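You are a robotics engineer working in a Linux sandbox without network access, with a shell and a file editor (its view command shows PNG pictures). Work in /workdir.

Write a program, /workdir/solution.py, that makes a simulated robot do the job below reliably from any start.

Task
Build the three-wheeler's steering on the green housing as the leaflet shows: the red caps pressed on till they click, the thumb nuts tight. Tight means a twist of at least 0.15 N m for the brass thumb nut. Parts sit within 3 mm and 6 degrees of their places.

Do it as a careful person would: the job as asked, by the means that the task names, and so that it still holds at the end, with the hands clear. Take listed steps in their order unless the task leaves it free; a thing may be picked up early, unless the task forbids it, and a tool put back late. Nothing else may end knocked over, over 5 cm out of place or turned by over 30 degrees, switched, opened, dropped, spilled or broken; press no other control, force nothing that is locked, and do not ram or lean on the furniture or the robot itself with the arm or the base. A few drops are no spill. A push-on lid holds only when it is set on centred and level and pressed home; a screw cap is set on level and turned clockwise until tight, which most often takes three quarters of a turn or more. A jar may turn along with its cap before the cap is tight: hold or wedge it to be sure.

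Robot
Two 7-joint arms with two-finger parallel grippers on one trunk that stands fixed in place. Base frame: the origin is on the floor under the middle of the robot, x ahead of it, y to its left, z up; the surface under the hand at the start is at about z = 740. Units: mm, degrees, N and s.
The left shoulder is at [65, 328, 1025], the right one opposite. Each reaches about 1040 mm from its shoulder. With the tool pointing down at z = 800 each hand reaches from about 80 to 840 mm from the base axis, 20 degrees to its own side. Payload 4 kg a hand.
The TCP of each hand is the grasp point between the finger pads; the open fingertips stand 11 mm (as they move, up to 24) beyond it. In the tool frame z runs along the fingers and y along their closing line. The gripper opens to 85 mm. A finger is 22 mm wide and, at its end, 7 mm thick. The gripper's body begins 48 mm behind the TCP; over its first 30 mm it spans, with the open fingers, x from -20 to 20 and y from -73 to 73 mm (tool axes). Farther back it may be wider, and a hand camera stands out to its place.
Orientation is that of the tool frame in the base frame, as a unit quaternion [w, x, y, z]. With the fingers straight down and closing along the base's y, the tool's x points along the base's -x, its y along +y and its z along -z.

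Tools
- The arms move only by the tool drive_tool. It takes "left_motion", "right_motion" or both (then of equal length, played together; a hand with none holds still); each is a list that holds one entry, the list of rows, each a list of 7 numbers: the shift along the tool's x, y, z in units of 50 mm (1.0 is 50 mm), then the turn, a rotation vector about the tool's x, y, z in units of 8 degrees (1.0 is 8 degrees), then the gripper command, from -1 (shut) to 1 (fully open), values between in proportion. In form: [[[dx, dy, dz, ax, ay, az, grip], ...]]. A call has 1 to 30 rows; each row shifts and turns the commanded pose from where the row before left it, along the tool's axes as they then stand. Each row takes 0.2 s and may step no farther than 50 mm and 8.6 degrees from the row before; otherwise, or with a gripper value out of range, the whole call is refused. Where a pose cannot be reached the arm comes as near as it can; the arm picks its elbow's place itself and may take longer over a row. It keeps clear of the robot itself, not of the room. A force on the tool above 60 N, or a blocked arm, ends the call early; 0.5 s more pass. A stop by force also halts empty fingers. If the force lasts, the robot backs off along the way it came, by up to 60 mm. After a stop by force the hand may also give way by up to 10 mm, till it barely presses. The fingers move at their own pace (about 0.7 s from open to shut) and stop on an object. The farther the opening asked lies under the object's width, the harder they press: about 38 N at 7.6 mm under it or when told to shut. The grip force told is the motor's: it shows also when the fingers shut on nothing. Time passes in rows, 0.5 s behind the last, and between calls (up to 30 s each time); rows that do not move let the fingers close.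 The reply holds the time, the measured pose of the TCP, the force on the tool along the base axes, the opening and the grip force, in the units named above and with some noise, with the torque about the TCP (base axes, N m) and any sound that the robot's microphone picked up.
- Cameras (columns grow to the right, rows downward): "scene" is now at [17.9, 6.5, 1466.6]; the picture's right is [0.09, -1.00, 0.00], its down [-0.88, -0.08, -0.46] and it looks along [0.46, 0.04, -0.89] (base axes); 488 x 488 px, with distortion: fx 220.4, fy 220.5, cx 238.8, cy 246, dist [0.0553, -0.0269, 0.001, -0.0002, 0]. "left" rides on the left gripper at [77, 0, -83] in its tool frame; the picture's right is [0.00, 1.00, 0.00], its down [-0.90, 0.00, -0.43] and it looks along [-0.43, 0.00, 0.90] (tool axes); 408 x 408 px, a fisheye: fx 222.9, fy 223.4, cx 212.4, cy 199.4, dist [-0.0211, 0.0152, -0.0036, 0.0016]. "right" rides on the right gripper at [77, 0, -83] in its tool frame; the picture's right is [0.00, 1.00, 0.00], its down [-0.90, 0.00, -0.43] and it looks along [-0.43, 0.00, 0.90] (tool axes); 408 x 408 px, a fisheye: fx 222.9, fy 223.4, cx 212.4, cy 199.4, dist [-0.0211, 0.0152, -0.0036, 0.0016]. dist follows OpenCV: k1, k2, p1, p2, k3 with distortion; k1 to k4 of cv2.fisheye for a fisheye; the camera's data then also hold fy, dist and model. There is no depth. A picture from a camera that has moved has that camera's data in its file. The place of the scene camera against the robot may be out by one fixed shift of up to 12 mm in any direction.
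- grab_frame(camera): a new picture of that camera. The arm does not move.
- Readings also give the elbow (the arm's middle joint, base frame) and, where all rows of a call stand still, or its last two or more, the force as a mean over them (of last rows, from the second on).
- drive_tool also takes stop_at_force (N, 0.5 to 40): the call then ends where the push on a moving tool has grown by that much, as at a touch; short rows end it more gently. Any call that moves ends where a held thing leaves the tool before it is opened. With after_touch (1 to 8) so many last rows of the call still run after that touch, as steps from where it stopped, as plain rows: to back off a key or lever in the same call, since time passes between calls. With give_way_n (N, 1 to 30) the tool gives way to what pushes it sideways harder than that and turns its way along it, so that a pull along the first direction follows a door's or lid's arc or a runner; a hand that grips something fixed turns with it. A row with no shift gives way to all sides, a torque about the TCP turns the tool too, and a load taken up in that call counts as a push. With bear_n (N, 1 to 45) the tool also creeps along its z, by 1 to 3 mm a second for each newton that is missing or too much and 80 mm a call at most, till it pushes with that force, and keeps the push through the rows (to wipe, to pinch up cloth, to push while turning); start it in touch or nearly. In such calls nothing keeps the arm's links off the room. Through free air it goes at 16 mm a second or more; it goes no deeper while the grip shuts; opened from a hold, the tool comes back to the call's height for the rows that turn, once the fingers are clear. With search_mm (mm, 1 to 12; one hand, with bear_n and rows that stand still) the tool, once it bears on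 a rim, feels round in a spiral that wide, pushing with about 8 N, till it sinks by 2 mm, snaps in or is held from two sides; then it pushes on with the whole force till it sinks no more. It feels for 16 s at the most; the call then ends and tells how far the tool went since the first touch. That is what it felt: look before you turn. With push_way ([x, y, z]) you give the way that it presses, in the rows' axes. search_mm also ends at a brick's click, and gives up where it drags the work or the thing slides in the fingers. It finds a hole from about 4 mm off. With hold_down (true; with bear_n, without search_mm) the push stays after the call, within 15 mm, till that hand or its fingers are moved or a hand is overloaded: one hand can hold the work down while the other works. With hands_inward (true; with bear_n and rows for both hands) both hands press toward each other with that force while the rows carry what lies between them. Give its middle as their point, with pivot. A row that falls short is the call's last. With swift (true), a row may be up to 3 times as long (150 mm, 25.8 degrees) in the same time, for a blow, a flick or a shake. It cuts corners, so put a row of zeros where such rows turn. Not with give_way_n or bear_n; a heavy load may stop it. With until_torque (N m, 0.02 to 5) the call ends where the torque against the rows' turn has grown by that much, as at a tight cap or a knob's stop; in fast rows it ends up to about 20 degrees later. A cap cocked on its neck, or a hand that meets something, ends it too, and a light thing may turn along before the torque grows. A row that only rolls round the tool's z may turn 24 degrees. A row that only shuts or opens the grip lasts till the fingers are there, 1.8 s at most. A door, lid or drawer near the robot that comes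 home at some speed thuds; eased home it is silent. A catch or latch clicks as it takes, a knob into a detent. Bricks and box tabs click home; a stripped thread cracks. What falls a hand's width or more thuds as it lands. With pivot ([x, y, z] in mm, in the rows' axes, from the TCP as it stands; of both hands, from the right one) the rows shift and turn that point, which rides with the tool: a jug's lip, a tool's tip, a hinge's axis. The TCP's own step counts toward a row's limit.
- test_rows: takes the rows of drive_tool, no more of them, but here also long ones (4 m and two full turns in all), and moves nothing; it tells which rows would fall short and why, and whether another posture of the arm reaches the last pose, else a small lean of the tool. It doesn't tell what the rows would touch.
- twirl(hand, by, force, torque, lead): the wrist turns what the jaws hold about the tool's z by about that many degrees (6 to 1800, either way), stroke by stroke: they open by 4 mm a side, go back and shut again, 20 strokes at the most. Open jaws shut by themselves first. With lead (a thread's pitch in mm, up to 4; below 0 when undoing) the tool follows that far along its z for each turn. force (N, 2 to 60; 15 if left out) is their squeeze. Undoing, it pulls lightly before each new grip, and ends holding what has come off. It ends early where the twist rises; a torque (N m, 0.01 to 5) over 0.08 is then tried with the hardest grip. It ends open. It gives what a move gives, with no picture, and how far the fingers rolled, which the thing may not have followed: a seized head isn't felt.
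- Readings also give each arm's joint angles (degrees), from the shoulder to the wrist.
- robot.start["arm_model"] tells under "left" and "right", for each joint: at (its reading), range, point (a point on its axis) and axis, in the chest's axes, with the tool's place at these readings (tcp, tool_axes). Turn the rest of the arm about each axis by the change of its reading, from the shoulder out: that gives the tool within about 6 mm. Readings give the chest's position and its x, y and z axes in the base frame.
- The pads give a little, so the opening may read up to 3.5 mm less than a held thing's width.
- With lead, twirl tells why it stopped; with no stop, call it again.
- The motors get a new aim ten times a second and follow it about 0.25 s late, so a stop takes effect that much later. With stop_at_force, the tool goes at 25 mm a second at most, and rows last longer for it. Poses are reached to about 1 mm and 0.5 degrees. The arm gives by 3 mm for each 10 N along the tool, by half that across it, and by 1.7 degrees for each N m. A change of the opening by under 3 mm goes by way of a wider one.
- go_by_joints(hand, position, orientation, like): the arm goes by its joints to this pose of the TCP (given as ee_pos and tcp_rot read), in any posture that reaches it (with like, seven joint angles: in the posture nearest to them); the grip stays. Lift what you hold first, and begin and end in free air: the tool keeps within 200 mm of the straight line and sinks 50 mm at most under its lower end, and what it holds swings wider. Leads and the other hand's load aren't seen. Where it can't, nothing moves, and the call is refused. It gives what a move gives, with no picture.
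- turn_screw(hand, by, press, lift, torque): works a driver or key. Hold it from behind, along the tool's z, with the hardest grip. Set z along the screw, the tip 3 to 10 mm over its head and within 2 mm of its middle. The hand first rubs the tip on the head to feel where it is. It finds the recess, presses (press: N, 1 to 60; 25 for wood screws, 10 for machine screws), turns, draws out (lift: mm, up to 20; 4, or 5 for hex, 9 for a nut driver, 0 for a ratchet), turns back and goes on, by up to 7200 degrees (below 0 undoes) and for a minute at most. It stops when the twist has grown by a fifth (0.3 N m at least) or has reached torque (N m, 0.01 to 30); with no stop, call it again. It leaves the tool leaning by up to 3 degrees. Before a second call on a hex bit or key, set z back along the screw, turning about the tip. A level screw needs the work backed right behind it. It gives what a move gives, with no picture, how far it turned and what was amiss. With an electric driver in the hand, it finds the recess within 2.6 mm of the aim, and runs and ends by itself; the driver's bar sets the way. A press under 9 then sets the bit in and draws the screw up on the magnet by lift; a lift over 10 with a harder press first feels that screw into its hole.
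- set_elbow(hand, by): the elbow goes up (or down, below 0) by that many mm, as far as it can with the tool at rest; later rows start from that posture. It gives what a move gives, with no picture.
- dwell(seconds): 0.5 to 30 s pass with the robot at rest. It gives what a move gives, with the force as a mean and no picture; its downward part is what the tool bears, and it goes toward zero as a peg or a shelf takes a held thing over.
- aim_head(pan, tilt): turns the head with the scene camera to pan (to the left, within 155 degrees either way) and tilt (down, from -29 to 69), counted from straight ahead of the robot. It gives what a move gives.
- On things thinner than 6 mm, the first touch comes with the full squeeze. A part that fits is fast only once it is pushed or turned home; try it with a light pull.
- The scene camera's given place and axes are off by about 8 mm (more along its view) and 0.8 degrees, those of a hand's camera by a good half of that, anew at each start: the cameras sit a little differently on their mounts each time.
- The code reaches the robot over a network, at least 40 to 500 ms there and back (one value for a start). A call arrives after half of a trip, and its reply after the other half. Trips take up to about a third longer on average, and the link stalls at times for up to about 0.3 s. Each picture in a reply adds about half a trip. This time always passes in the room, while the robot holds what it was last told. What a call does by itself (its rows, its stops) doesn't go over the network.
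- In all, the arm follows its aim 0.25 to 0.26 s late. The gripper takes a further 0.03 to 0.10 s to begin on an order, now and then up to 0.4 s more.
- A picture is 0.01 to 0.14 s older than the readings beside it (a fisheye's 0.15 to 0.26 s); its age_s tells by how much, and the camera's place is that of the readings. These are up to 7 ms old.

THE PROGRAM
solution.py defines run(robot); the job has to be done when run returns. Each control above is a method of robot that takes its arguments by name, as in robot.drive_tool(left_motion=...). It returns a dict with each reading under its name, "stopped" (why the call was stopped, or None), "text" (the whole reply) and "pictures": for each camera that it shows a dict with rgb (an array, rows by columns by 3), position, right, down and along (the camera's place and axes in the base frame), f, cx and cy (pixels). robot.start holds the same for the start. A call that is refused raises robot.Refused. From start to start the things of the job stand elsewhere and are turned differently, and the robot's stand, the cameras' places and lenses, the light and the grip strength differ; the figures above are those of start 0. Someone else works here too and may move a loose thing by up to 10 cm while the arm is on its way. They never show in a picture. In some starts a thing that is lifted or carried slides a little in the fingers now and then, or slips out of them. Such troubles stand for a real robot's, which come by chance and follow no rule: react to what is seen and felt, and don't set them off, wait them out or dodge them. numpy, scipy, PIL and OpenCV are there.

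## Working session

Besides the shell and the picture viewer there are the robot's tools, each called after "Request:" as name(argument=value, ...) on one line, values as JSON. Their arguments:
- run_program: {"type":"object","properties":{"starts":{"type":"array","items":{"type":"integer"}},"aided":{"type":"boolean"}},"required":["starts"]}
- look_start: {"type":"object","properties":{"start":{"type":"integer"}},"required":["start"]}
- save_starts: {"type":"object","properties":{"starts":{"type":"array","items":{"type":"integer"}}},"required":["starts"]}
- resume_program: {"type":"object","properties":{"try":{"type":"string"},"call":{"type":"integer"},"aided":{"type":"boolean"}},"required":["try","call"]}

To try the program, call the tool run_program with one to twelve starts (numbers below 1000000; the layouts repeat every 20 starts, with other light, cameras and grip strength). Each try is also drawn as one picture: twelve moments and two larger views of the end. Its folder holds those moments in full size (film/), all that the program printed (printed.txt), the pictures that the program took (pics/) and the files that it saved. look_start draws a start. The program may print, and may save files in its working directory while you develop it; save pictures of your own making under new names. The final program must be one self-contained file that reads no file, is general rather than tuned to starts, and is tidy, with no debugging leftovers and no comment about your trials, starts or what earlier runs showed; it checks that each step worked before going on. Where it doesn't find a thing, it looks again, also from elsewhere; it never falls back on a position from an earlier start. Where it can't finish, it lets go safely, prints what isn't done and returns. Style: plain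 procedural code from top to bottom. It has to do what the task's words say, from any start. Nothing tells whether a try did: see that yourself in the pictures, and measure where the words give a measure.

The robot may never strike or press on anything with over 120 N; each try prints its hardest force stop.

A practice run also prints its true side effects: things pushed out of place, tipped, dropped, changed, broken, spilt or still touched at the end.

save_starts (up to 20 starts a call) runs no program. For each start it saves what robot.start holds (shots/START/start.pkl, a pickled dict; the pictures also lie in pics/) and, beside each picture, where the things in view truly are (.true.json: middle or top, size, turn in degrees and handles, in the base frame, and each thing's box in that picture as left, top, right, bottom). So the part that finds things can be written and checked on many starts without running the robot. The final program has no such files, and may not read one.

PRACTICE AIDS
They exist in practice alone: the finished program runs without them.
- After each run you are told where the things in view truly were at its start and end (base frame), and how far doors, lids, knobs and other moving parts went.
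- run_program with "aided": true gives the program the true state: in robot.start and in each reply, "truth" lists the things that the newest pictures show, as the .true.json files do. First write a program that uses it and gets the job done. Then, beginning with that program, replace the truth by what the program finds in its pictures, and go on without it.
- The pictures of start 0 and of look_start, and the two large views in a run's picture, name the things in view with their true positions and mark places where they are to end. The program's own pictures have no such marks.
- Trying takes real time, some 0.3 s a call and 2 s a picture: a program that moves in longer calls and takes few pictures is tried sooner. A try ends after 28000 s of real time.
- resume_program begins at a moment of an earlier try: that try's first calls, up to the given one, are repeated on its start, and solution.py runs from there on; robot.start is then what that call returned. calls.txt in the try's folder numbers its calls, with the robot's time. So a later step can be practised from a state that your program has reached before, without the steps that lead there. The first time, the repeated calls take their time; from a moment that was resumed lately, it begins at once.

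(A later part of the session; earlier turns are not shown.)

View /workdir/runs/034_start166/film.png

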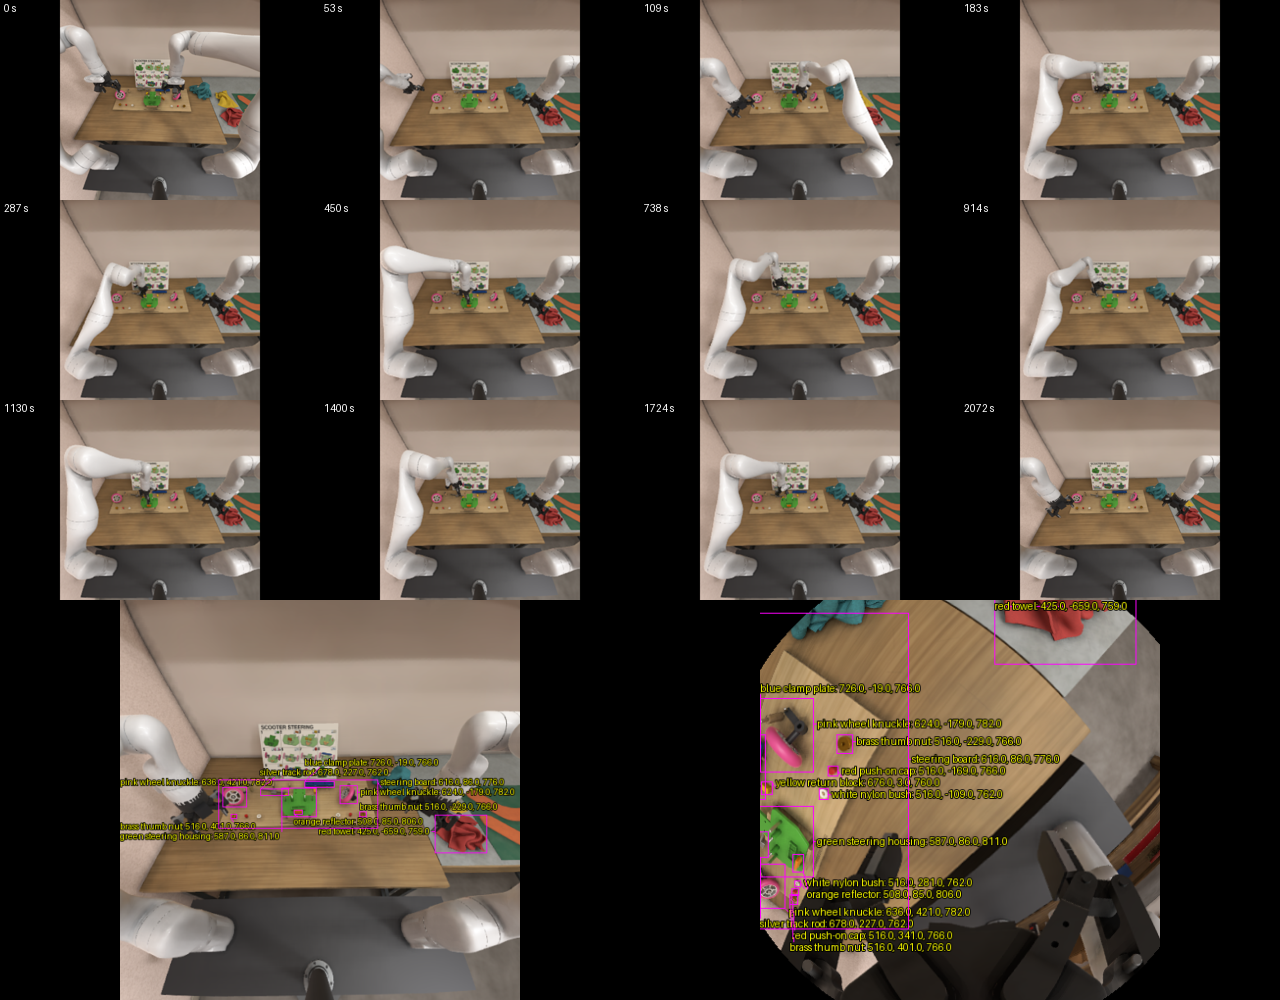

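```bash
cd /workdir && sed -n 1,200p runs/034_start166/calls.txt | cut -c1-150; ls runs/034_start166/pics | head -120 | grep png | tr '\n' ' '
```

```text
1 10.8 s go_by_joints
2 21.1 s go_by_joints
3 22.3 s aim_head
4 22.5 s grab_frame
5 26.0 s drive_tool
6 26.2 s grab_frame
7 29.1 s drive_tool
8 29.3 s grab_frame
9 32.1 s drive_tool
10 32.3 s grab_frame
11 35.9 s drive_tool
12 36.1 s grab_frame
13 40.2 s drive_tool
14 42.8 s set_elbow
15 44.2 s drive_tool
16 44.4 s grab_frame
17 48.1 s drive_tool
18 48.3 s grab_frame
19 50.7 s drive_tool
20 51.0 s grab_frame
21 53.4 s drive_tool
22 53.6 s grab_frame
23 55.9 s drive_tool
24 56.1 s grab_frame
25 58.7 s drive_tool
26 58.9 s grab_frame
27 62.3 s drive_tool
28 66.1 s drive_tool
29 66.3 s grab_frame
30 68.7 s drive_tool
31 69.0 s grab_frame
32 72.3 s drive_tool
33 72.5 s grab_frame
34 76.0 s drive_tool
35 76.2 s grab_frame
36 80.7 s drive_tool
37 82.6 s set_elbow
38 83.9 s drive_tool
39 84.1 s grab_frame
40 88.2 s drive_tool
41 88.4 s grab_frame
42 90.9 s drive_tool
43 91.1 s grab_frame
44 93.6 s drive_tool
45 93.8 s grab_frame
46 96.0 s drive_tool
47 96.2 s grab_frame
48 98.9 s drive_tool
49 99.1 s grab_frame
50 109.0 s drive_tool
51 109.2 s grab_frame
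52 112.5 s drive_tool
53 112.7 s grab_frame
54 117.2 s drive_tool
55 117.4 s grab_frame
56 124.9 s drive_tool
57 128.4 s drive_tool
58 128.6 s grab_frame
59 129.9 s drive_tool
60 130.8 s drive_tool
61 134.3 s drive_tool
62 135.2 s drive_tool
63 136.1 s drive_tool
64 138.0 s drive_tool
65 140.0 s drive_tool
66 140.2 s grab_frame
67 143.9 s drive_tool
68 144.1 s grab_frame
69 145.5 s drive_tool
70 146.4 s drive_tool
71 147.4 s drive_tool
72 148.3 s drive_tool
73 151.4 s drive_tool
74 152.6 s drive_tool
75 155.7 s drive_tool
76 160.1 s drive_tool
77 161.5 s set_elbow
78 162.8 s drive_tool
79 163.1 s grab_frame
80 166.1 s drive_tool
81 166.3 s grab_frame
82 171.8 s drive_tool
83 173.1 s set_elbow
84 174.4 s drive_tool
85 174.6 s grab_frame
86 180.3 s drive_tool
87 180.6 s grab_frame
88 183.2 s drive_tool
89 183.5 s grab_frame
90 186.3 s drive_tool
91 186.6 s grab_frame
92 190.8 s drive_tool
93 192.7 s set_elbow
94 194.0 s drive_tool
95 194.2 s grab_frame
96 195.4 s drive_tool
97 196.3 s drive_tool
98 197.3 s drive_tool
99 198.2 s drive_tool
100 199.1 s drive_tool
101 202.4 s drive_tool
102 203.3 s drive_tool
103 204.3 s drive_tool
104 205.2 s drive_tool
105 210.9 s drive_tool
106 212.0 s drive_tool
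107 215.1 s drive_tool
108 221.3 s drive_tool
109 222.9 s set_elbow
110 224.2 s drive_tool
111 225.6 s drive_tool
112 225.8 s grab_frame
113 229.4 s drive_tool
114 229.7 s grab_frame
115 232.6 s drive_tool
116 232.8 s grab_frame
117 239.1 s drive_tool
118 241.2 s set_elbow
119 242.5 s drive_tool
120 242.8 s grab_frame
121 246.4 s drive_tool
122 246.6 s grab_frame
123 252.1 s drive_tool
124 254.2 s set_elbow
125 255.5 s drive_tool
126 255.7 s grab_frame
127 263.1 s drive_tool
128 265.2 s drive_tool
129 265.4 s grab_frame
130 268.7 s drive_tool
131 268.9 s grab_frame
132 271.8 s drive_tool
133 272.0 s grab_frame
134 277.1 s drive_tool
135 277.3 s grab_frame
136 278.6 s drive_tool
137 279.5 s drive_tool
138 282.8 s drive_tool
139 283.8 s drive_tool
140 284.7 s drive_tool
141 285.6 s drive_tool
142 286.5 s drive_tool
143 287.4 s drive_tool
144 293.2 s drive_tool
145 294.3 s drive_tool
146 297.4 s drive_tool
147 300.1 s drive_tool
148 300.3 s grab_frame
149 303.2 s drive_tool
150 303.4 s grab_frame
151 306.5 s drive_tool
152 306.7 s grab_frame
153 312.4 s drive_tool
154 313.6 s set_elbow
155 315.0 s drive_tool
156 315.2 s grab_frame
157 318.8 s drive_tool
158 319.0 s grab_frame
159 324.5 s drive_tool
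160 324.7 s grab_frame
161 330.8 s drive_tool
162 331.0 s grab_frame
163 334.3 s drive_tool
164 334.5 s grab_frame
165 337.8 s drive_tool
166 338.0 s grab_frame
167 342.5 s drive_tool
168 342.7 s grab_frame
169 344.1 s drive_tool
170 347.4 s drive_tool
171 348.4 s drive_tool
172 349.3 s drive_tool
173 350.2 s drive_tool
174 351.1 s drive_tool
175 352.0 s drive_tool
176 357.8 s drive_tool
177 359.0 s drive_tool
178 362.1 s drive_tool
179 364.4 s drive_tool
180 364.6 s grab_frame
181 367.5 s drive_tool
182 367.7 s grab_frame
183 370.8 s drive_tool
184 371.0 s grab_frame
185 376.1 s drive_tool
186 377.5 s set_elbow
187 378.9 s drive_tool
188 379.1 s grab_frame
189 382.8 s drive_tool
190 383.0 s grab_frame
191 388.4 s drive_tool
192 390.0 s set_elbow
193 391.3 s drive_tool
194 391.6 s grab_frame
195 397.8 s drive_tool
196 399.1 s drive_tool
197 399.3 s grab_frame
198 402.1 s drive_tool
199 402.3 s grab_frame
200 405.4 s drive_tool
000_left.png 000_right.png 000_scene.png 006_scene.png 008_left.png 011_left.png 013_left.png 016_left.png 021_left.png 024_left.png 026_left.png 029_left.png 031_left.png 034_left.png 038_right.png 040_right.png 043_right.png 045_right.png 050_right.png 053_right.png 055_right.png 058_right.png 060_right.png 063_right.png 066_right.png 068_right.png 071_right.png 075_left.png 084_left.png 087_left.png 1000_left.png 1006_left.png 1008_left.png 100_left.png 1010_left.png 1015_left.png 1017_left.png 1021_left.png 1023_left.png 1027_left.png 1029_left.png 102_left.png 1033_left.png 1041_left.png 1043_left.png 1045_left.png 1052_left.png 1054_left.png 1058_left.png 107_left.png 109_left.png 112_left.png 114_left.png 119_left.png 138_left.png 141_left.png 143_left.png 148_left.png 150_left.png 155_left.png 
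```

```bash
cd /workdir && cat src/p8_job.py; cat build.sh; cat mont.py
```

```text
# ---------------------------------------------------------------- the job

COCKED = {"knuckle": 2.5, "plate": 0.6}
HELD_BY = {"block": "cap", "bush": "cap", "knuckle": "cap", "rod": "cap", "plate": "nut"}


def carry_out(part, move, aside=False):
    """Pick the part and take it where the move leads; True if it was fitted."""
    arm, grasp = move.arm, move.grasp
    note("MOVE", arm.name, grasp.width, grasp.kind, "cost", move.cost, "stand", round(angle(move.begun.pose, grasp.pose)), "tool", (move.pose @ grasp.pose)[:3, 2], "rest", None if move.rest is None else (move.rest[:3, 3], move.rest[2, :3]))  #D
    if not pick(part, move):
        return False
    if on_kingpin(part) and not aside:
        swing_home(part, arm)
        return True
    if lift(part, arm) and not measure_hold(part, take_view(arm)):
        note("UNSEEN:")  #D
        set_down(part, arm)
    elif holding(arm):
        cocked = grasp.kind == "makeshift" or opening_of(arm) > grasp.width + COCKED.get(part.name, 1.8)
        if cocked or distance(inverse(part.hold), grasp.pose) > 4 or angle(inverse(part.hold), grasp.pose) > 8:
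            move = replan(part, arm, grasp, aside or cocked)
            note("REPLAN", cocked, move and (move.cost, move.rest is None))  #D
        if move and move.rest is None:
            part.hold = part.hold @ inverse(move.turn)
            if insert(part, arm):
                return True
            grasp.cost += 2
            move = holding(arm) and replan(part, arm, grasp, True)
    if holding(arm):
        put_down(part, arm, move)
    if arm.opening == 0:
        note("LOST")  #D
        carried(part, arm)
        let_go(arm, 30)
    return False


def loose_parts(but):
    return [part for part in state.parts if part is not but and part.pose is not None and not part.fitted]


def put_aside(part):
    """Move a loose part to free ground; False if no hand can get at it."""
    move = locate(part) and plan(part, aside=True)
    if move:
        carry_out(part, move, aside=True)
    return bool(move)


def make_room(part):
    """Move the nearest loose part out of the way of one that no hand can get at; False if there is none to move."""
    others = sorted(loose_parts(part), key=lambda other: gap(other.solid, other.pose, part.solid, part.pose))[:2]
    return any(gap(other.solid, other.pose, part.solid, part.pose) < (80 if is_large(other) else 25)
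               and put_aside(other) for other in others)


def clear_place(part):
    """Take a loose part away that lies where this one is to go."""
    for other in loose_parts(part):
        if gap(part.solid, state.housing @ part.goal, other.solid, other.pose, part.entry * Z) < 1:
            note("CLEAR:", other.name)  #D
            put_aside(other)


def is_fast(part):
    """Whether the part has been clicked or screwed on, or is held in its place by one that has."""
    return part.fast or any(other.fitted for other in named(HELD_BY.get(part.name)))


def attempt(part):
    """Find the part and make its next move; False if nothing could be tried."""
    note("=====", part.name, part.goal[1, 3])  #D
    if not secure_housing():
        return False
    clear_place(part)
    if not locate(part):
        note("NOT FOUND")  #D
        return False
    compare(part)  #D
    off = distance(part.pose, state.housing @ part.goal)
    if is_fast(part) and off < 10:
        part.fitted = off < 3
        return part.fitted
    move = plan(part)
    if not move:
        note("NO PLAN")  #D
        part.stuck += 1
        return make_room(part) or push(part)
    inserted = carry_out(part, move)
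    if inserted or (move.rest is None and locate(part)):
        check_work(part, inserted)
        compare(part)  #D
    return True


def free_hands():
    """Set down whatever a hand still holds, and take both hands away."""
    for arm in sorted(state.arms.values(), key=lambda one: -distance(one.aim, one.home)):
        arm.aim = tool_pose(arm)
        if holding(arm):
            feel(arm, (TABLE_Z - arm.aim[2, 3]) * Z, 3, 2)
            let_go(arm, opening_of(arm) + 8)
        travel(arm, arm.home)


def build():
    """Work on the first part that is not yet fitted, until all are or one has had its share of tries."""
    while not all(part.fitted for part in state.parts):
        part = next(part for part in state.parts if not part.fitted)
        if not part.tries: checkpoint(part)  #D
        if len(part.tries) == 25 or part.tries.count(False) == 3:
            return
        try:
            part.tries.append(attempt(part))
        except (state.robot.Refused, ValueError, cv2.error) as trouble:
            print("A step had to be broken off:", trouble)
            note("EXCEPTION", __import__("traceback").format_exc())  #D
            part.tries.append(True)
            free_hands()


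def take_stock():
    """Find the housing, calibrate both hand cameras on it and note where all parts lie."""
    for arm in state.arms.values():
        set_posture(arm, arm.home)
    place = spot_housing()
    if place is None:
        return False
    state.cloth = [solid_of(box(-400, 400, -600, 600, TABLE_Z, 55))]
    views = []
    for arm in state.arms.values():
        set_board(arm, pose_of(place))
    for arm in state.arms.values():
        own = calibrate(arm) or calibrate(arm)
        note("board", arm.board[:3, 3], turn_vector(arm.board[:3, :3]), arm.lens, turn_vector(arm.lens_turn), arm.tint)  #D
        if not own:
            return False
        views += own
    state.cloth = spot_cloth(views)
    survey(state.parts, views)
    [compare(part) for part in state.parts]  #D
    return True


def run(robot):
    wake(robot)
    try:
        if take_stock():
            build()
        else:
            print("The green housing was not found.")
        free_hands()
    except robot.Refused as refusal:
        print("The robot refused a move:", refusal)
    missing = [part.name for part in state.parts if not part.fitted]
    print("Not fitted: " + ", ".join(missing) if missing else "The steering is built.")
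#!/bin/bash
# build.sh        -> development build with logging; build.sh final -> clean program
cd /workdir
if [ "$1" = final ]; then cat src/p*.py | grep -v '#D$' > solution.py; else cat src/p*.py dev/log.py $2 > solution.py; fi
python3 -m py_compile solution.py && wc -l solution.py; python3 dev/names.py; rm -rf __pycache__
import sys,pickle,numpy as np,cv2,glob
# usage: mont.py cols scale rot files...
cols=int(sys.argv[1]); sc=float(sys.argv[2]); rot=int(sys.argv[3]); ims=[]
for f in sys.argv[4:]:
    im=pickle.load(open(f,'rb'))['pic']['rgb'][...,::-1] if f.endswith('pkl') else cv2.imread(f)
    if rot: im=im[::-1,::-1]
    im=cv2.resize(np.ascontiguousarray(im),None,fx=sc,fy=sc,interpolation=cv2.INTER_CUBIC)
    cv2.putText(im,f.split('/')[-1][:-4],(4,14),0,0.45,(0,255,255),1)
    ims.append(im)
h=max(i.shape[0] for i in ims); w=max(i.shape[1] for i in ims)
ims=[cv2.copyMakeBorder(i,0,h-i.shape[0],0,w-i.shape[1],0) for i in ims]
while len(ims)%cols: ims.append(ims[0]*0)
cv2.imwrite('pics/m.png',np.vstack([np.hstack(ims[i:i+cols]) for i in range(0,len(ims),cols)]))
```

```bash
cd /workdir && python3 mont.py 4 1 1 $(ls runs/034_start166/pics/*_left.png | sort -t/ -k4 -n | sed -n 15,30p)
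```

```text
(no output)
```

View /workdir/pics/m.png

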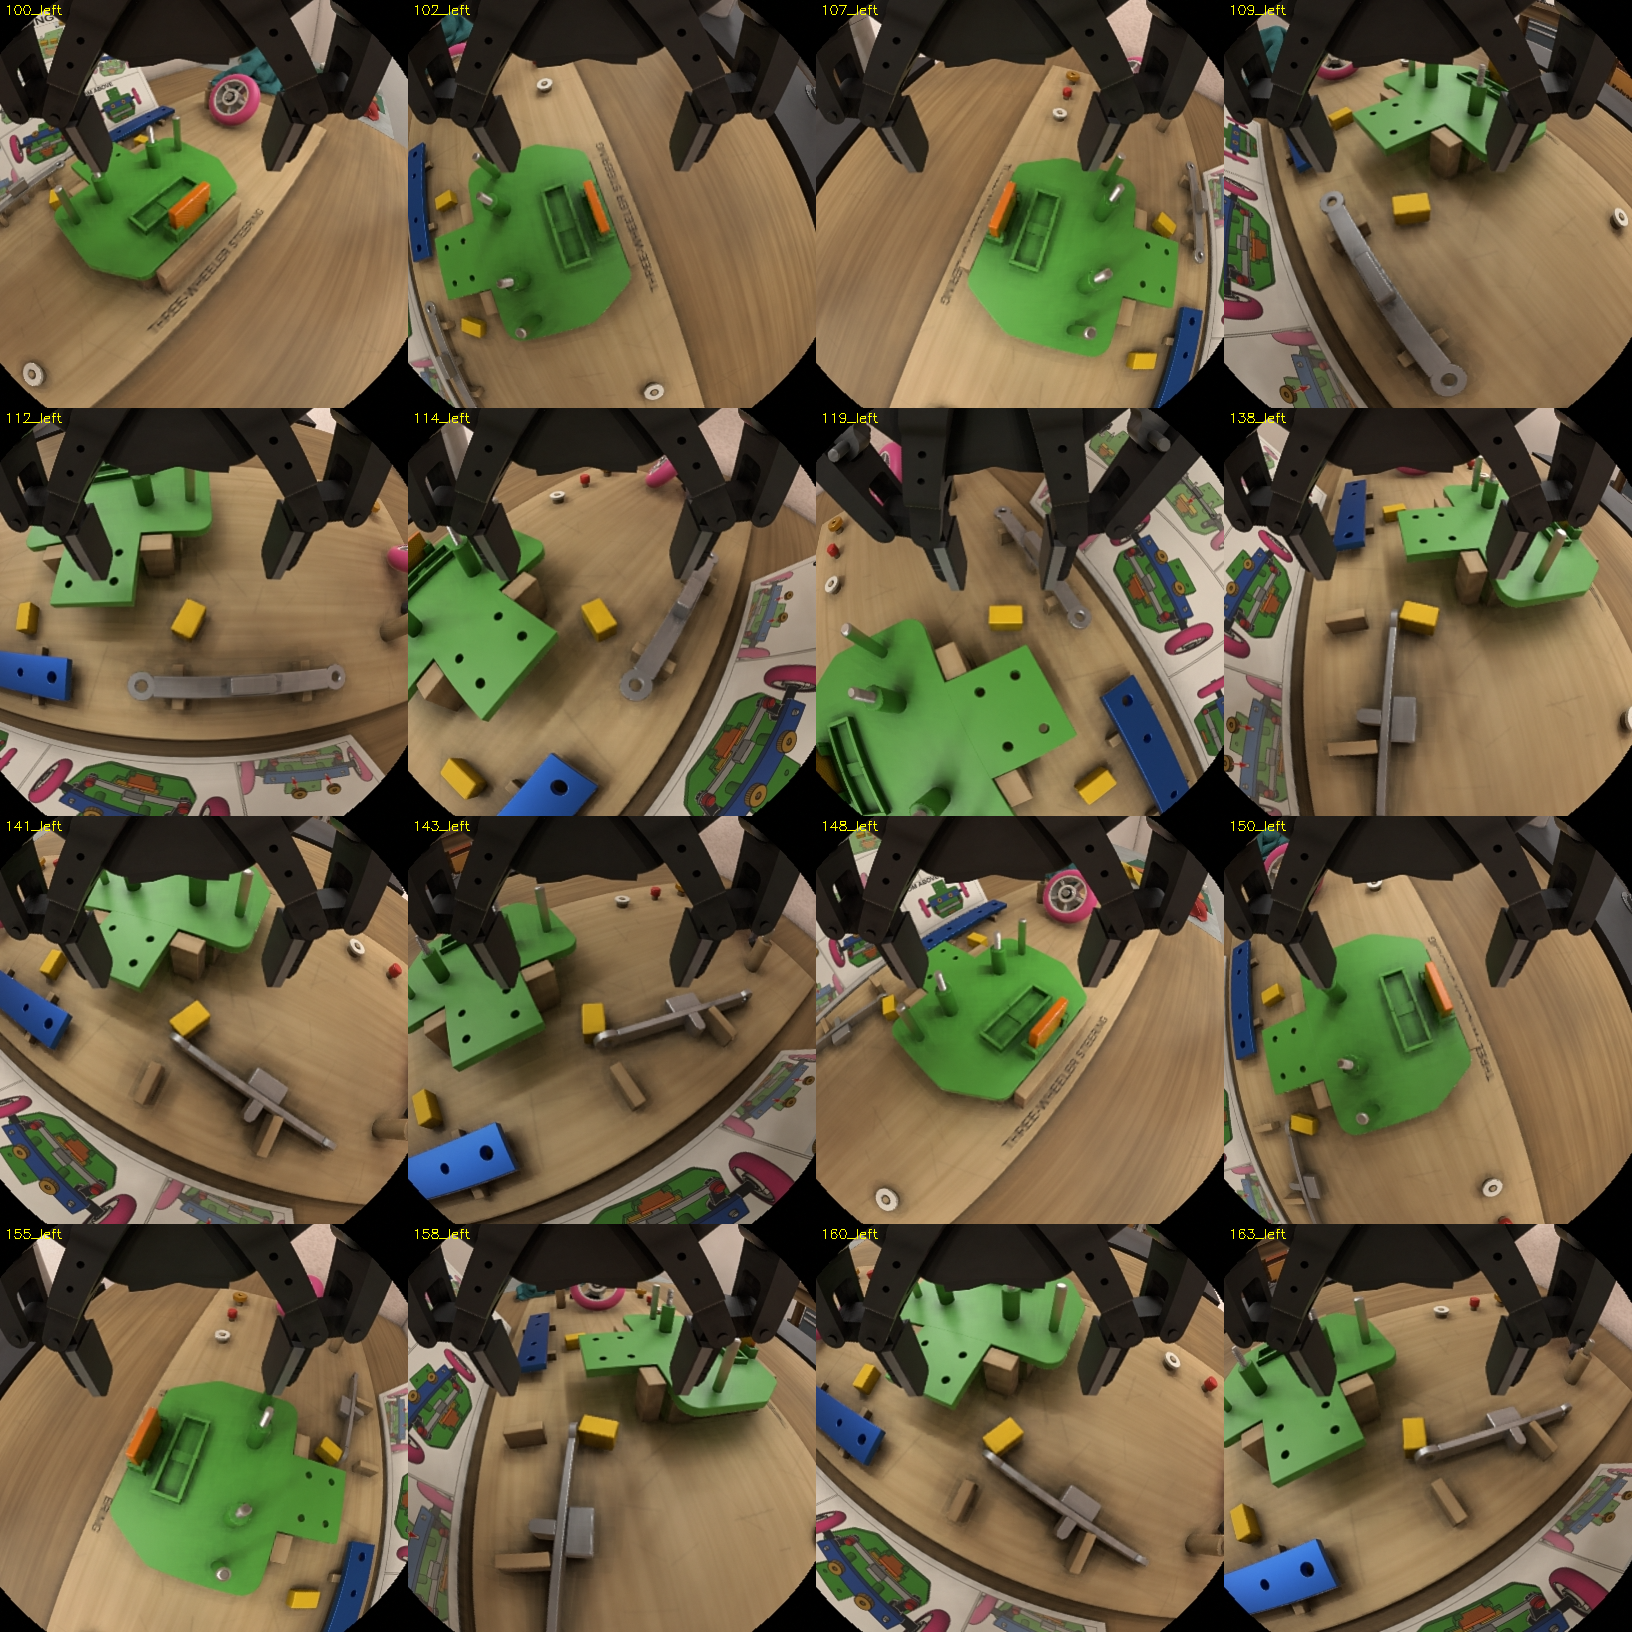

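```bash
cd /workdir && python3 mont.py 5 0.8 1 $(ls runs/034_start166/pics/*_left.png | sort -t/ -k4 -n | sed -n 31,55p); cat src/p7_handle.py
```

```text
# ---------------------------------------------------------------- picking and putting down

IN_HAND = np.array([0.8, 0.5, 0.25, 0.5, 1.5, 0.7])
SLID = np.array([0.35, 0.5, 4, 0.7, 4, 1])
SEATED = np.array([2, 2, 1.5, 3, 3, 6])


def carried(part, arm):
    """Bring the held part's pose up to date with the hand, and give it."""
    part.pose = tool_pose(arm) @ part.hold
    return part.pose


def right_wheel(part, move):
    """Close the fingers that straddle a leaning wheel, moving the hand so that the wheel's foot can stay put."""
    arm, count = move.arm, int((move.begun.width - 18) / 3.4)
    feet = [min(apply(pose, part.looks[0][1].points), key=lambda point: point[2])
            for pose in (move.pose, carried(part, arm))]
    path = [shifted(arm.aim, share * (feet[0] - feet[1])) for share in np.linspace(0, 1, count)]
    drive(arm, path, openings=np.linspace(move.begun.width - 3, 18, count).tolist())


def reach_in(arm, tool):
    """Feel along the fingers' line to this pose; False if something is in the way."""
    settle(arm, backed(tool, APPROACH - 6), 0.8)
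    arrived = feel(arm, (APPROACH - 6) * tool[:3, 2]) or distance(tool_pose(arm), tool) < 3
    if arrived:
        settle(arm, tool)
    return arrived


def pick(part, move):
    """Grip the part, a little deeper after a miss; False if it has moved or is not gripped as planned."""
    arm, width = move.arm, move.begun.width
    tool = move.pose @ move.begun.pose
    arm.opening = opening = min(width + hand_room(tool, width, surroundings(part))[0], 85)
    if not travel(arm, backed(tool, APPROACH)):
        note("no travel")  #D
        return False
    found = fit([take_view(arm)], part.looks, part.pose, screens(part), [2, 2, 0, 0, 0, 2])
    change = found.pose[:3, 3] - part.pose[:3, 3]
    note("recheck", found.share, found.evidence, change)  #D
    if (found.evidence < -3 and found.share < 0.28) or np.linalg.norm(change) > 4:
        return False
    deeper = 1.2 * (part.misses % 3)
    tool = shifted(tool, change / 2 - deeper * Z)
    if reach_in(arm, tool):
        off = apply(inverse(tool_pose(arm)), tool[:3, 3] + deeper * Z)
        part.hold = shifted(inverse(move.grasp.pose), off * [1, 0, 1])
        if move.begun is not move.grasp:
            right_wheel(part, move)
        set_fingers(arm, 0)
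    note("gripped", opening_of(arm), width, apply(inverse(arm.aim), tool_pose(arm)[:3, 3]))  #D
    if holding(arm) and abs(opening_of(arm) - move.grasp.width) < 3.5:
        part.misses = part.stuck = 0
        return True
    part.pose, part.misses = move.pose, part.misses + 1
    let_go(arm, opening)
    return False


def let_go(arm, opening):
    set_fingers(arm, opening)
    drive(arm, [backed(arm.aim, 25), within_reach(arm, backed(arm.aim, APPROACH))], 5, stop_at_force=15)


def lift(part, arm):
    """Raise the gripped part clear of where it lay, first drawing it out from under any overhang."""
    pose, things = carried(part, arm), surroundings(part)
    starts = [45 * (gap(part.solid, pose, *thing) < 1) for thing in things]
    ways = [np.zeros(3)] + [turn(Z, a) @ X * far for far in (10, 20, 35, 55) for a in range(180, 540, 30)]
    load = ([(part.solid, shifted(pose, 3 * Z))]
            + [(solid, shifted(arm.aim, 3 * Z)) for solid in hand_solids(opening_of(arm))])
    for way in ways:
        if (all(gap(part.solid, shifted(pose, way + z * Z), *thing, 130 * Z) > 0.9 for z, thing in zip(starts, things))
                and all(gap(*one, *thing, way) > min(gap(*one, *thing), 1) - 0.5 for one in load for thing in things)):
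            if way.any():
                note("draw out", way)  #D
                feel(arm, 3 * Z, 12)
                feel(arm, way, 12)
            break
    on_pin = gap(part.solid, pose, FITTINGS, state.housing) < 0
    feel(arm, (max(part.entry + 4, 25) if on_pin else 25) * Z, 15, 5)
    return holding(arm)


def push(part):
    """Push a part that cannot be gripped toward open ground with the shut fingers; False if that cannot be done."""
    move = search(part, try_push, slides(part))
    if move:
        note("PUSH:", move.option[1:], move.stroke, move.tool[:3, 2], move.choice, move.room)  #D
        move.arm.opening = 1.0
        if travel(move.arm, backed(move.tool, APPROACH)):
            if reach_in(move.arm, move.tool):
                feel(move.arm, move.stroke, 12, 2)
            let_go(move.arm, 1)
    return bool(move)


def measure_hold(part, view):
    """Fit the part's pose in the fingers, where it may have slid down or turned; False if it is not there."""
    expected, things, closing = view.tool @ part.hold, screens(part), view.tool[:3, 1]
    level = unit(np.cross(closing, Z))
    axes = np.array([level, closing, np.cross(level, closing)]).T
    scale = 3 if is_large(part) else 1
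    found = fit([view], part.looks, expected, things, scale * IN_HAND, (4, 3, 2, 2), axes)
    guesses = [shifted(expected, -down * axes[:, 2]) for down in (0, 3, 7)]
    if part.name == "knuckle":
        wheel = fit([view], part.looks[:1], expected, things, scale * SLID, (16, 12, 8, 4), axes)
        guesses += sorted((rolled(part, wheel.pose, roll) for roll in range(0, 360, 10)),
                          key=lambda pose: -body_match(part, [view], pose, things))[:4]
    slid = max((fit([view], part.looks, guess, things, scale * SLID, (4 * scale, 4, 3, 2, 2), axes)
                for guess in guesses), key=by_evidence)
    note("hold", found.share, found.evidence, delta(view.tool, expected, found.pose), "slid", slid.share, slid.evidence, delta(view.tool, expected, slid.pose))  #D
    sunk = expected[2, 3] - slid.pose[2, 3] > 1.7 and angle(expected, slid.pose) < 60
    nearer = angle(expected, slid.pose) < angle(expected, found.pose) - 3
    if slid.share > found.share + (0 if nearer else 0.15 if not sunk else 0.07 if is_large(part) else -0.05):
        found = slid
    if found.share > 0.4:
        part.hold = inverse(view.tool) @ found.pose
    part.pose = view.tool @ part.hold
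    mark(view, part)  #D
    return found.share > 0.15 or found.evidence > -2


def put_down(part, arm, move):
    """Put the held part down as the move has it, or else just as it hangs, on the nearest free spot in reach.

    A way of standing is liked less each time that it is used, so that no move is made over and over.
    """
    pose, middle = carried(part, arm), middle_of(part)
    spots = sorted(free_spots(part), key=lambda spot: np.linalg.norm(spot - middle))
    rests = [move.rest @ move.turn] if move else []
    if move:
        part.stands = [(up, risk + (unit(up) @ move.rest[2, :3] > 0.999)) for up, risk in part.stands]
    rests += [shifted(pose, spot - [*middle[:2], lowest(part, pose)]) for spot in spots]
    tools = [shifted(rest @ inverse(part.hold), 25 * Z) for rest in rests]
    for tool in [tool for tool in tools if np.isfinite(strain(arm, tool))][:2]:
        if not holding(arm) or travel(arm, tool, part):
            break
    if holding(arm):
        set_down(part, arm)


def set_down(part, arm):
    """Lower the held part until it rests on whatever is under it, and let go."""
    for _ in range(3):
        height = lowest(part, carried(part, arm)) - TABLE_Z
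        feel(arm, -(height + 6) * Z, 3, 2)
        if clearance(part.solid, carried(part, arm), surroundings(part)) < 12:
            break
    note("set down", part.pose[:3, 3], clearance(part.solid, part.pose, surroundings(part)))  #D
    let_go(arm, opening_of(arm) + max(hand_room(shifted(arm.aim, Z), opening_of(arm), surroundings(part))[0], 5))


# ---------------------------------------------------------------- fitting parts

ASTRAY = {"block": 2.2, "knuckle": 10}


def move_housing(pose):
    for part in state.parts:
        if part.fitted:
            part.pose = pose @ inverse(state.housing) @ part.pose
    state.housing = pose


def track_housing(views):
    """Measure the housing, which has play in its cradle, more freely if it seems tipped; False if it is not seen."""
    things = [(solid, pose) for solid, pose in screens() if solid is not DECK]
    found = fit(views, HOUSING_LOOKS, state.housing, things, [2, 2, 0, 0, 0, 1.5])
    for tip in (0, 1) if found.share < 0.75 else ():
        moved = best_fit(views, HOUSING_LOOKS, [state.housing], things, [10, 10, tip, tip, tip, 5], (20, 14, 8, 4))
        note("HOUSING:", found.share, moved.share, delta(np.eye(4), np.eye(4), moved.pose))  #D
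        found = moved if moved.share > found.share + 0.1 else found
    note("housing", found.share, found.evidence, delta(np.eye(4), np.eye(4), found.pose))  #D
    state.housing_seen = found.share > 0.45
    if state.housing_seen:
        move_housing(found.pose)
    return state.housing_seen


def find_housing():
    """Look from three sides for the housing, in its cradle or else beside it."""
    arm = nearest_arm(np.zeros(3))
    views = [look(arm, (0, 0, 0), 240, -arm.side * heading, pitch)
             for heading, pitch in ((150, 85), (60, 55), (240, 55))]
    move_housing(np.eye(4))
    if not track_housing(views):
        move_housing(guess_housing(views, FREE))
        track_housing(views)


def out_of_cradle():
    return np.abs(apply(state.housing, DECK.points) - DECK.points)[:, 2].max() > 2.5


def reseat_housing():
    """Take the housing by its tail and set it back into its cradle."""
    grasps = leaning_grasps(Y, 64, (-11,), (0, 15, 30), (66, 74))
    things = [(solid, pose) for solid, pose in surroundings() if solid is not DECK]
    costs = grasp_costs(grasps, [state.housing], things)[0] + grasp_costs(grasps, [np.eye(4)], [(BOARD, np.eye(4))])[0]
    a, g = np.unravel_index(costs.argmin(), costs.shape)
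    arm, tool = state.arms[SIDES[a]], state.housing @ grasps[g].pose
    arm.opening = 80.0
    note("RESEAT:", costs.min(), arm.name, grasps[g].pose[:3, 3], delta(np.eye(4), np.eye(4), state.housing))  #D
    if np.isfinite(costs.min()) and travel(arm, backed(tool, APPROACH)):
        if reach_in(arm, tool):
            set_fingers(arm, 0)
            above = shifted(grasps[g].pose, [-0.6, 0, 10])
            drive(arm, [shifted(arm.aim, 8 * Z), above], 3, stop_at_force=25)
            settle(arm, above)
            note("lifted", delta(np.eye(4), grasps[g].pose, tool_pose(arm)), state.reading[arm.name + "_ft_force"], opening_of(arm)); take_view(arm)  #D
            feel(arm, (grasps[g].pose[2, 3] - tool_pose(arm)[2, 3] - 1) * Z, 12, 2)
        let_go(arm, 80)
        find_housing()


def secure_housing():
    """See to it that the housing lies in its cradle; False if it is not found."""
    if out_of_cradle() or not state.housing_seen:
        find_housing()
    for _ in range(3):
        if out_of_cradle() and state.housing_seen:
            reseat_housing()
    return state.housing_seen


def track_knuckle(part, views):
    """Measure a fitted knuckle, which swings freely on its kingpin; swung far, it no longer counts as fitted."""
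    slack = [6, 1.5, 0.3, 1, 0.7, 8]
    found = fit(views, part.looks, part.pose, screens(part), slack, (8, 6, 4, 3, 2, 2))
    if found.share < 0.6:
        guesses = [state.housing @ part.goal @ pose_of(rotation=turn(Z, by)) for by in range(-56, 57, 8)]
        swung = best_fit(views, part.looks, guesses, screens(part), slack, (8, 4))
        found = swung if swung.share > found.share + 0.1 else found
    note("knuckle", found.share, delta(np.eye(4), state.housing @ part.goal, found.pose))  #D
    if found.share > 0.45:
        part.pose, part.fitted = found.pose, angle(found.pose, state.housing @ part.goal) < 20


def track_pins(views):
    """The tips of the fitted knuckles' pins."""
    tips = []
    for part in named("knuckle"):
        track_knuckle(part, views)
        pin = fit(views, part.looks[:0:-1], part.pose, screens(part), [0.7, 0.7, 0, 0, 0, 1], (2, 2))
        tips.append(apply(pin.pose, [-50, 0, 29]))
        note("pin", apply(inverse(state.housing) @ part.pose, [-50, 0, 29]), pin.share, pin.evidence, apply(inverse(state.housing), tips[-1]))  #D
    return tips


def track_rod(views):
    """Measure the fitted rod, which has some play along its length, and give its pose."""
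    part = named("rod")[0]
    found = fit(views, part.looks, state.housing @ part.goal, screens(part), [0.3, 2, 0.2, 0, 0, 0.2], (4, 3, 2, 2))
    note("rod at", found.share, found.evidence, delta(np.eye(4), state.housing @ part.goal, found.pose))  #D
    if found.share > 0.45:
        part.pose = found.pose
    return part.pose


def aim_for(part, arm):
    """Measure the held part and its place in one picture, and give the pose it has to reach; None if it can't go there.

    A part that has slid in the fingers is raised, brought back over its place and measured again.
    """
    for _ in range(3):
        expected, view = carried(part, arm), take_view(arm)
        if not (track_housing([view]) and measure_hold(part, view)):
            return None
        if distance(part.pose, expected) < 4:
            break
        note("SLID:", delta(np.eye(4), expected, part.pose))  #D
        feel(arm, max(expected[2, 3] - part.pose[2, 3], 0) * Z)
        settle(arm, shifted(arm.aim, expected[:3, 3] - carried(part, arm)[:3, 3]), 1)
    goal = state.housing @ part.goal
    if part.name == "rod":
        state.pins = track_pins([view])
        if not all(other.fitted for other in named("knuckle")):
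            return None
    if part.name == "cap":
        goal[:2, 3] = apply(track_rod([view]), part.goal[1, 3] * Y)[:2]
    return goal


def lower(part, arm, goal, start, force=4.0):
    """Line the part up `start` above the goal and lower it until it touches; gives the height left."""
    settle(arm, shifted(goal, start * Z) @ inverse(part.hold))
    feel(arm, -(start + 3) * Z, force, 1.5)
    note("lowered", delta(np.eye(4), goal, carried(part, arm)), state.reading[arm.name + "_ft_force"], state.reading["stopped"] is not None)  #D
    return carried(part, arm)[2, 3] - goal[2, 3]


def thread_rod(part, arm, goal):
    """Hook one eye over its pin, draw that knuckle along till the other eye meets its pin, and level the rod."""
    offsets = [apply(inverse(goal), tip)[1] - 68 * side for tip, side in zip(state.pins, SIDES)]
    first = int(abs(offsets[1]) > abs(offsets[0]))
    side = SIDES[first]
    along = unit((state.pins[0] - state.pins[1]) * [1, 1, 0])
    level = np.array([np.cross(along, Z), along, Z]).T
    tilted = level @ turn(X, -4 * side)
    hooked = pose_of([*state.pins[first][:2], goal[2, 3] + part.entry - 2], tilted) @ pose_of(-68 * side * Y)
    if lower(part, arm, hooked, 5, 2.5) > 0.3:
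        return False
    middle = state.pins[1 - first] + 68 * side * along
    settle(arm, pose_of([*middle[:2], goal[2, 3] + part.entry], tilted) @ inverse(part.hold))
    tool = pose_of([*middle[:2], goal[2, 3] + part.entry - 3], level) @ inverse(part.hold)
    drive(arm, [arm.aim @ inverse(tool_pose(arm)) @ tool], 0.6, stop_at_force=2.5)
    note("levelled", delta(np.eye(4), goal, carried(part, arm)), state.reading[arm.name + "_ft_force"], state.reading[arm.name + "_wrist_torque"], state.reading["stopped"] is not None)  #D
    return carried(part, arm)[2, 3] < goal[2, 3] + part.entry - 1


def seat(part, arm, goal):
    """Lower the held part into its place, feeling round for it where it catches; True if it went home."""
    if part.name == "rod" and not thread_rod(part, arm, goal):
        return False
    height = lower(part, arm, goal, part.entry + (-2.5 if part.name == "rod" else 2.5))
    if part.short + 1 < height < part.entry - 3:
        press(arm, 18 if part.name == "cap" else 8, height - part.short)
    if carried(part, arm)[2, 3] - goal[2, 3] > part.short + 1.8 and not heard("snap"):
        press(arm, 15 if part.name == "cap" else 10, search_mm=3)
        note("searched", delta(np.eye(4), goal, carried(part, arm)))  #D
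    x, y, height = carried(part, arm)[:3, 3] - goal[:3, 3] - part.short * Z
    if not holding(arm) or height > 5.5 or np.hypot(x, y) > ASTRAY.get(part.name, 5):
        return False
    return heard("snap") or (height < 1.8 and part.name not in ("cap", "nut")) or caught(arm)


def caught(arm):
    """Whether the held part resists a small push to the side, as it does on a pin or in a slot."""
    start = arm.aim
    free = feel(arm, 4 * X, 4, 0.7)
    drive(arm, [start], 2)
    note("caught", not free)  #D
    return not free


def heard(sound):
    return any(sound in line for line in state.sounds)


def click_home(arm):
    """Press the cap until it is heard to click, but no harder once anything pops loose."""
    for force in (12, 22, 35):
        if not heard("snap") and not heard("pop"):
            press(arm, force)
    return heard("snap")


def tighten(part, arm):
    """Twirl the nut down its stud, gripped anew on the stud's axis, until it takes the full twist."""
    stud = state.housing @ part.goal
    for _ in range(6):
        set_fingers(arm, 34)
        roll = stud[:3, :3].T @ arm.aim[:3, :3]
        settle(arm, stud @ pose_of((fingertip(24) - 0.5) * Z, up_turn(-roll[:, 2]) @ roll), 0.5)
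        set_fingers(arm, 0)
        if abs(opening_of(arm) - 24) > 3:
            return False
        press(arm, 6)
        state.reading = state.robot.twirl(hand=arm.name, by=1080, force=20, torque=0.25, lead=1.0)
        arm.aim, arm.opening = tool_pose(arm), opening_of(arm)
        note("twirled", tool_pose(arm)[:3, 3] - stud[:3, 3], state.reading.get("fingers rolled"))  #D
        if "rose to the torque" in (state.reading["stopped"] or ""):
            return True
    return False


def insert(part, arm):
    """Bring the held part to its place, fix it there and let go; False if it would not go in."""
    above = shifted(state.housing @ part.goal, (part.entry + 14) * Z)
    state.sounds.clear()
    done = False
    if travel(arm, above @ inverse(part.hold), part):
        for attempt in range(5):
            goal = aim_for(part, arm)
            if goal is None:
                break
            goal = shifted(goal, turn(Z, 90 * attempt) @ X * 0.7 * (attempt > 0))
            done = seat(part, arm, goal) and (part.name != "cap" or click_home(arm))
            if done or not holding(arm):
                break
            feel(arm, (above[2, 3] - carried(part, arm)[2, 3]) * Z, 20)
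    if not done:
        return False
    done = part.name != "nut" or tighten(part, arm)
    width = opening_of(arm)
    let_go(arm, width + max(hand_room(shifted(arm.aim, Z), width, surroundings(part))[0], 4.5))
    part.pose, part.fast = goal, done and part.name in ("cap", "nut")
    for other in named("knuckle") if part.name == "rod" else ():
        other.pose = state.housing @ other.goal
    return done


def on_kingpin(part):
    x, y, z = apply(inverse(state.housing @ part.goal), part.pose[:3, 3])
    return part.name == "knuckle" and np.hypot(x, y) < 5 and z < part.entry - 8 and part.pose[2, 2] > 0.95


def swing_home(part, arm):
    """Turn a gripped knuckle on its kingpin into its place and press it down: pulled up, it would jam."""
    goal = state.housing @ part.goal
    by = turn_vector(goal[:3, :3] @ part.pose[:3, :3].T) @ goal[:3, 2]
    note("SWING:", by, delta(np.eye(4), goal, part.pose))  #D
    drive(arm, [turned_about(arm.aim, goal[:3, 3], turn(goal[:3, 2], step)) for step in np.linspace(0, by, 20)],
          stop_at_force=6)
    press(arm, 8, max(part.pose[2, 3] - goal[2, 3], 0))
    note("swung", delta(np.eye(4), goal, carried(part, arm)), state.reading[arm.name + "_ft_force"])  #D
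    carried(part, arm)
    let_go(arm, opening_of(arm) + 9)


def place_views(part, sides=((50, 55), (110, 75), (250, 60)), views=()):
    """Views of a part's place, with each camera's place corrected by the housing's outline."""
    arm = max(state.arms.values(), key=lambda one: distance(one.aim, one.home))
    place = (state.housing @ part.goal)[:3, 3]
    views = [*views, *(look(arm, place, 175, -arm.side * heading, pitch) for heading, pitch in sides)]
    track_housing(views)
    things = [(solid, pose) for solid, pose in screens() if solid is not DECK]
    for view in views:
        found = fit([view], HOUSING_LOOKS, state.housing, things, [1, 1, 0.5, 0.2, 0.2, 0.3], (3, 2, 2))
        view.pose = state.housing @ inverse(found.pose) @ view.pose
        view.eye = view.pose[:3, 3]
    return views


def sits_right(part, views):
    """Whether these views of the part's place, or else two more, show it sitting there."""
    for margin in (0.8, 1):
        if margin == 1:
            views = place_views(part, ((180, 45), (90, 40)), views)
        goal = state.housing @ part.goal
        found = fit(views, part.looks, goal, screens(part), SEATED)
        part.pose = found.pose
        tilt = np.degrees(np.arccos(min(part.pose[2, 2], 1)))
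        note("sits", found.share, found.evidence, delta(np.eye(4), goal, part.pose))  #D
        [mark(view, part) for view in views]  #D
        if (found.share > 0.45 and distance(part.pose, goal) < 3 * margin
                and tilt < 6 * margin and angle(part.pose, goal) < 12):
            return part.name != "knuckle" or right_way_round(part, views)
    return False


def amiss(part, views, margin):
    """Whether these views show that a fitted part has left its place."""
    found = fit(views, part.looks, part.pose, screens(part), SEATED)
    return found.evidence < -12 or distance(found.pose, state.housing @ part.goal) > margin


def check_work(part, inserted):
    """Check that a part just put in sits right, and that none fitted before has left its place."""
    views, earlier = place_views(part), [other for other in state.parts if other.fitted and other.name != "bush"]
    part.fitted = inserted and sits_right(part, views)
    for other in earlier if state.housing_seen else ():
        if other.name == "knuckle" and not inserted:
            track_knuckle(other, views)
        if amiss(other, views, 6.5):
            other.fitted = not amiss(other, place_views(other), 4.5)
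            note("DOUBT:", other.name, other.fitted)  #D
```

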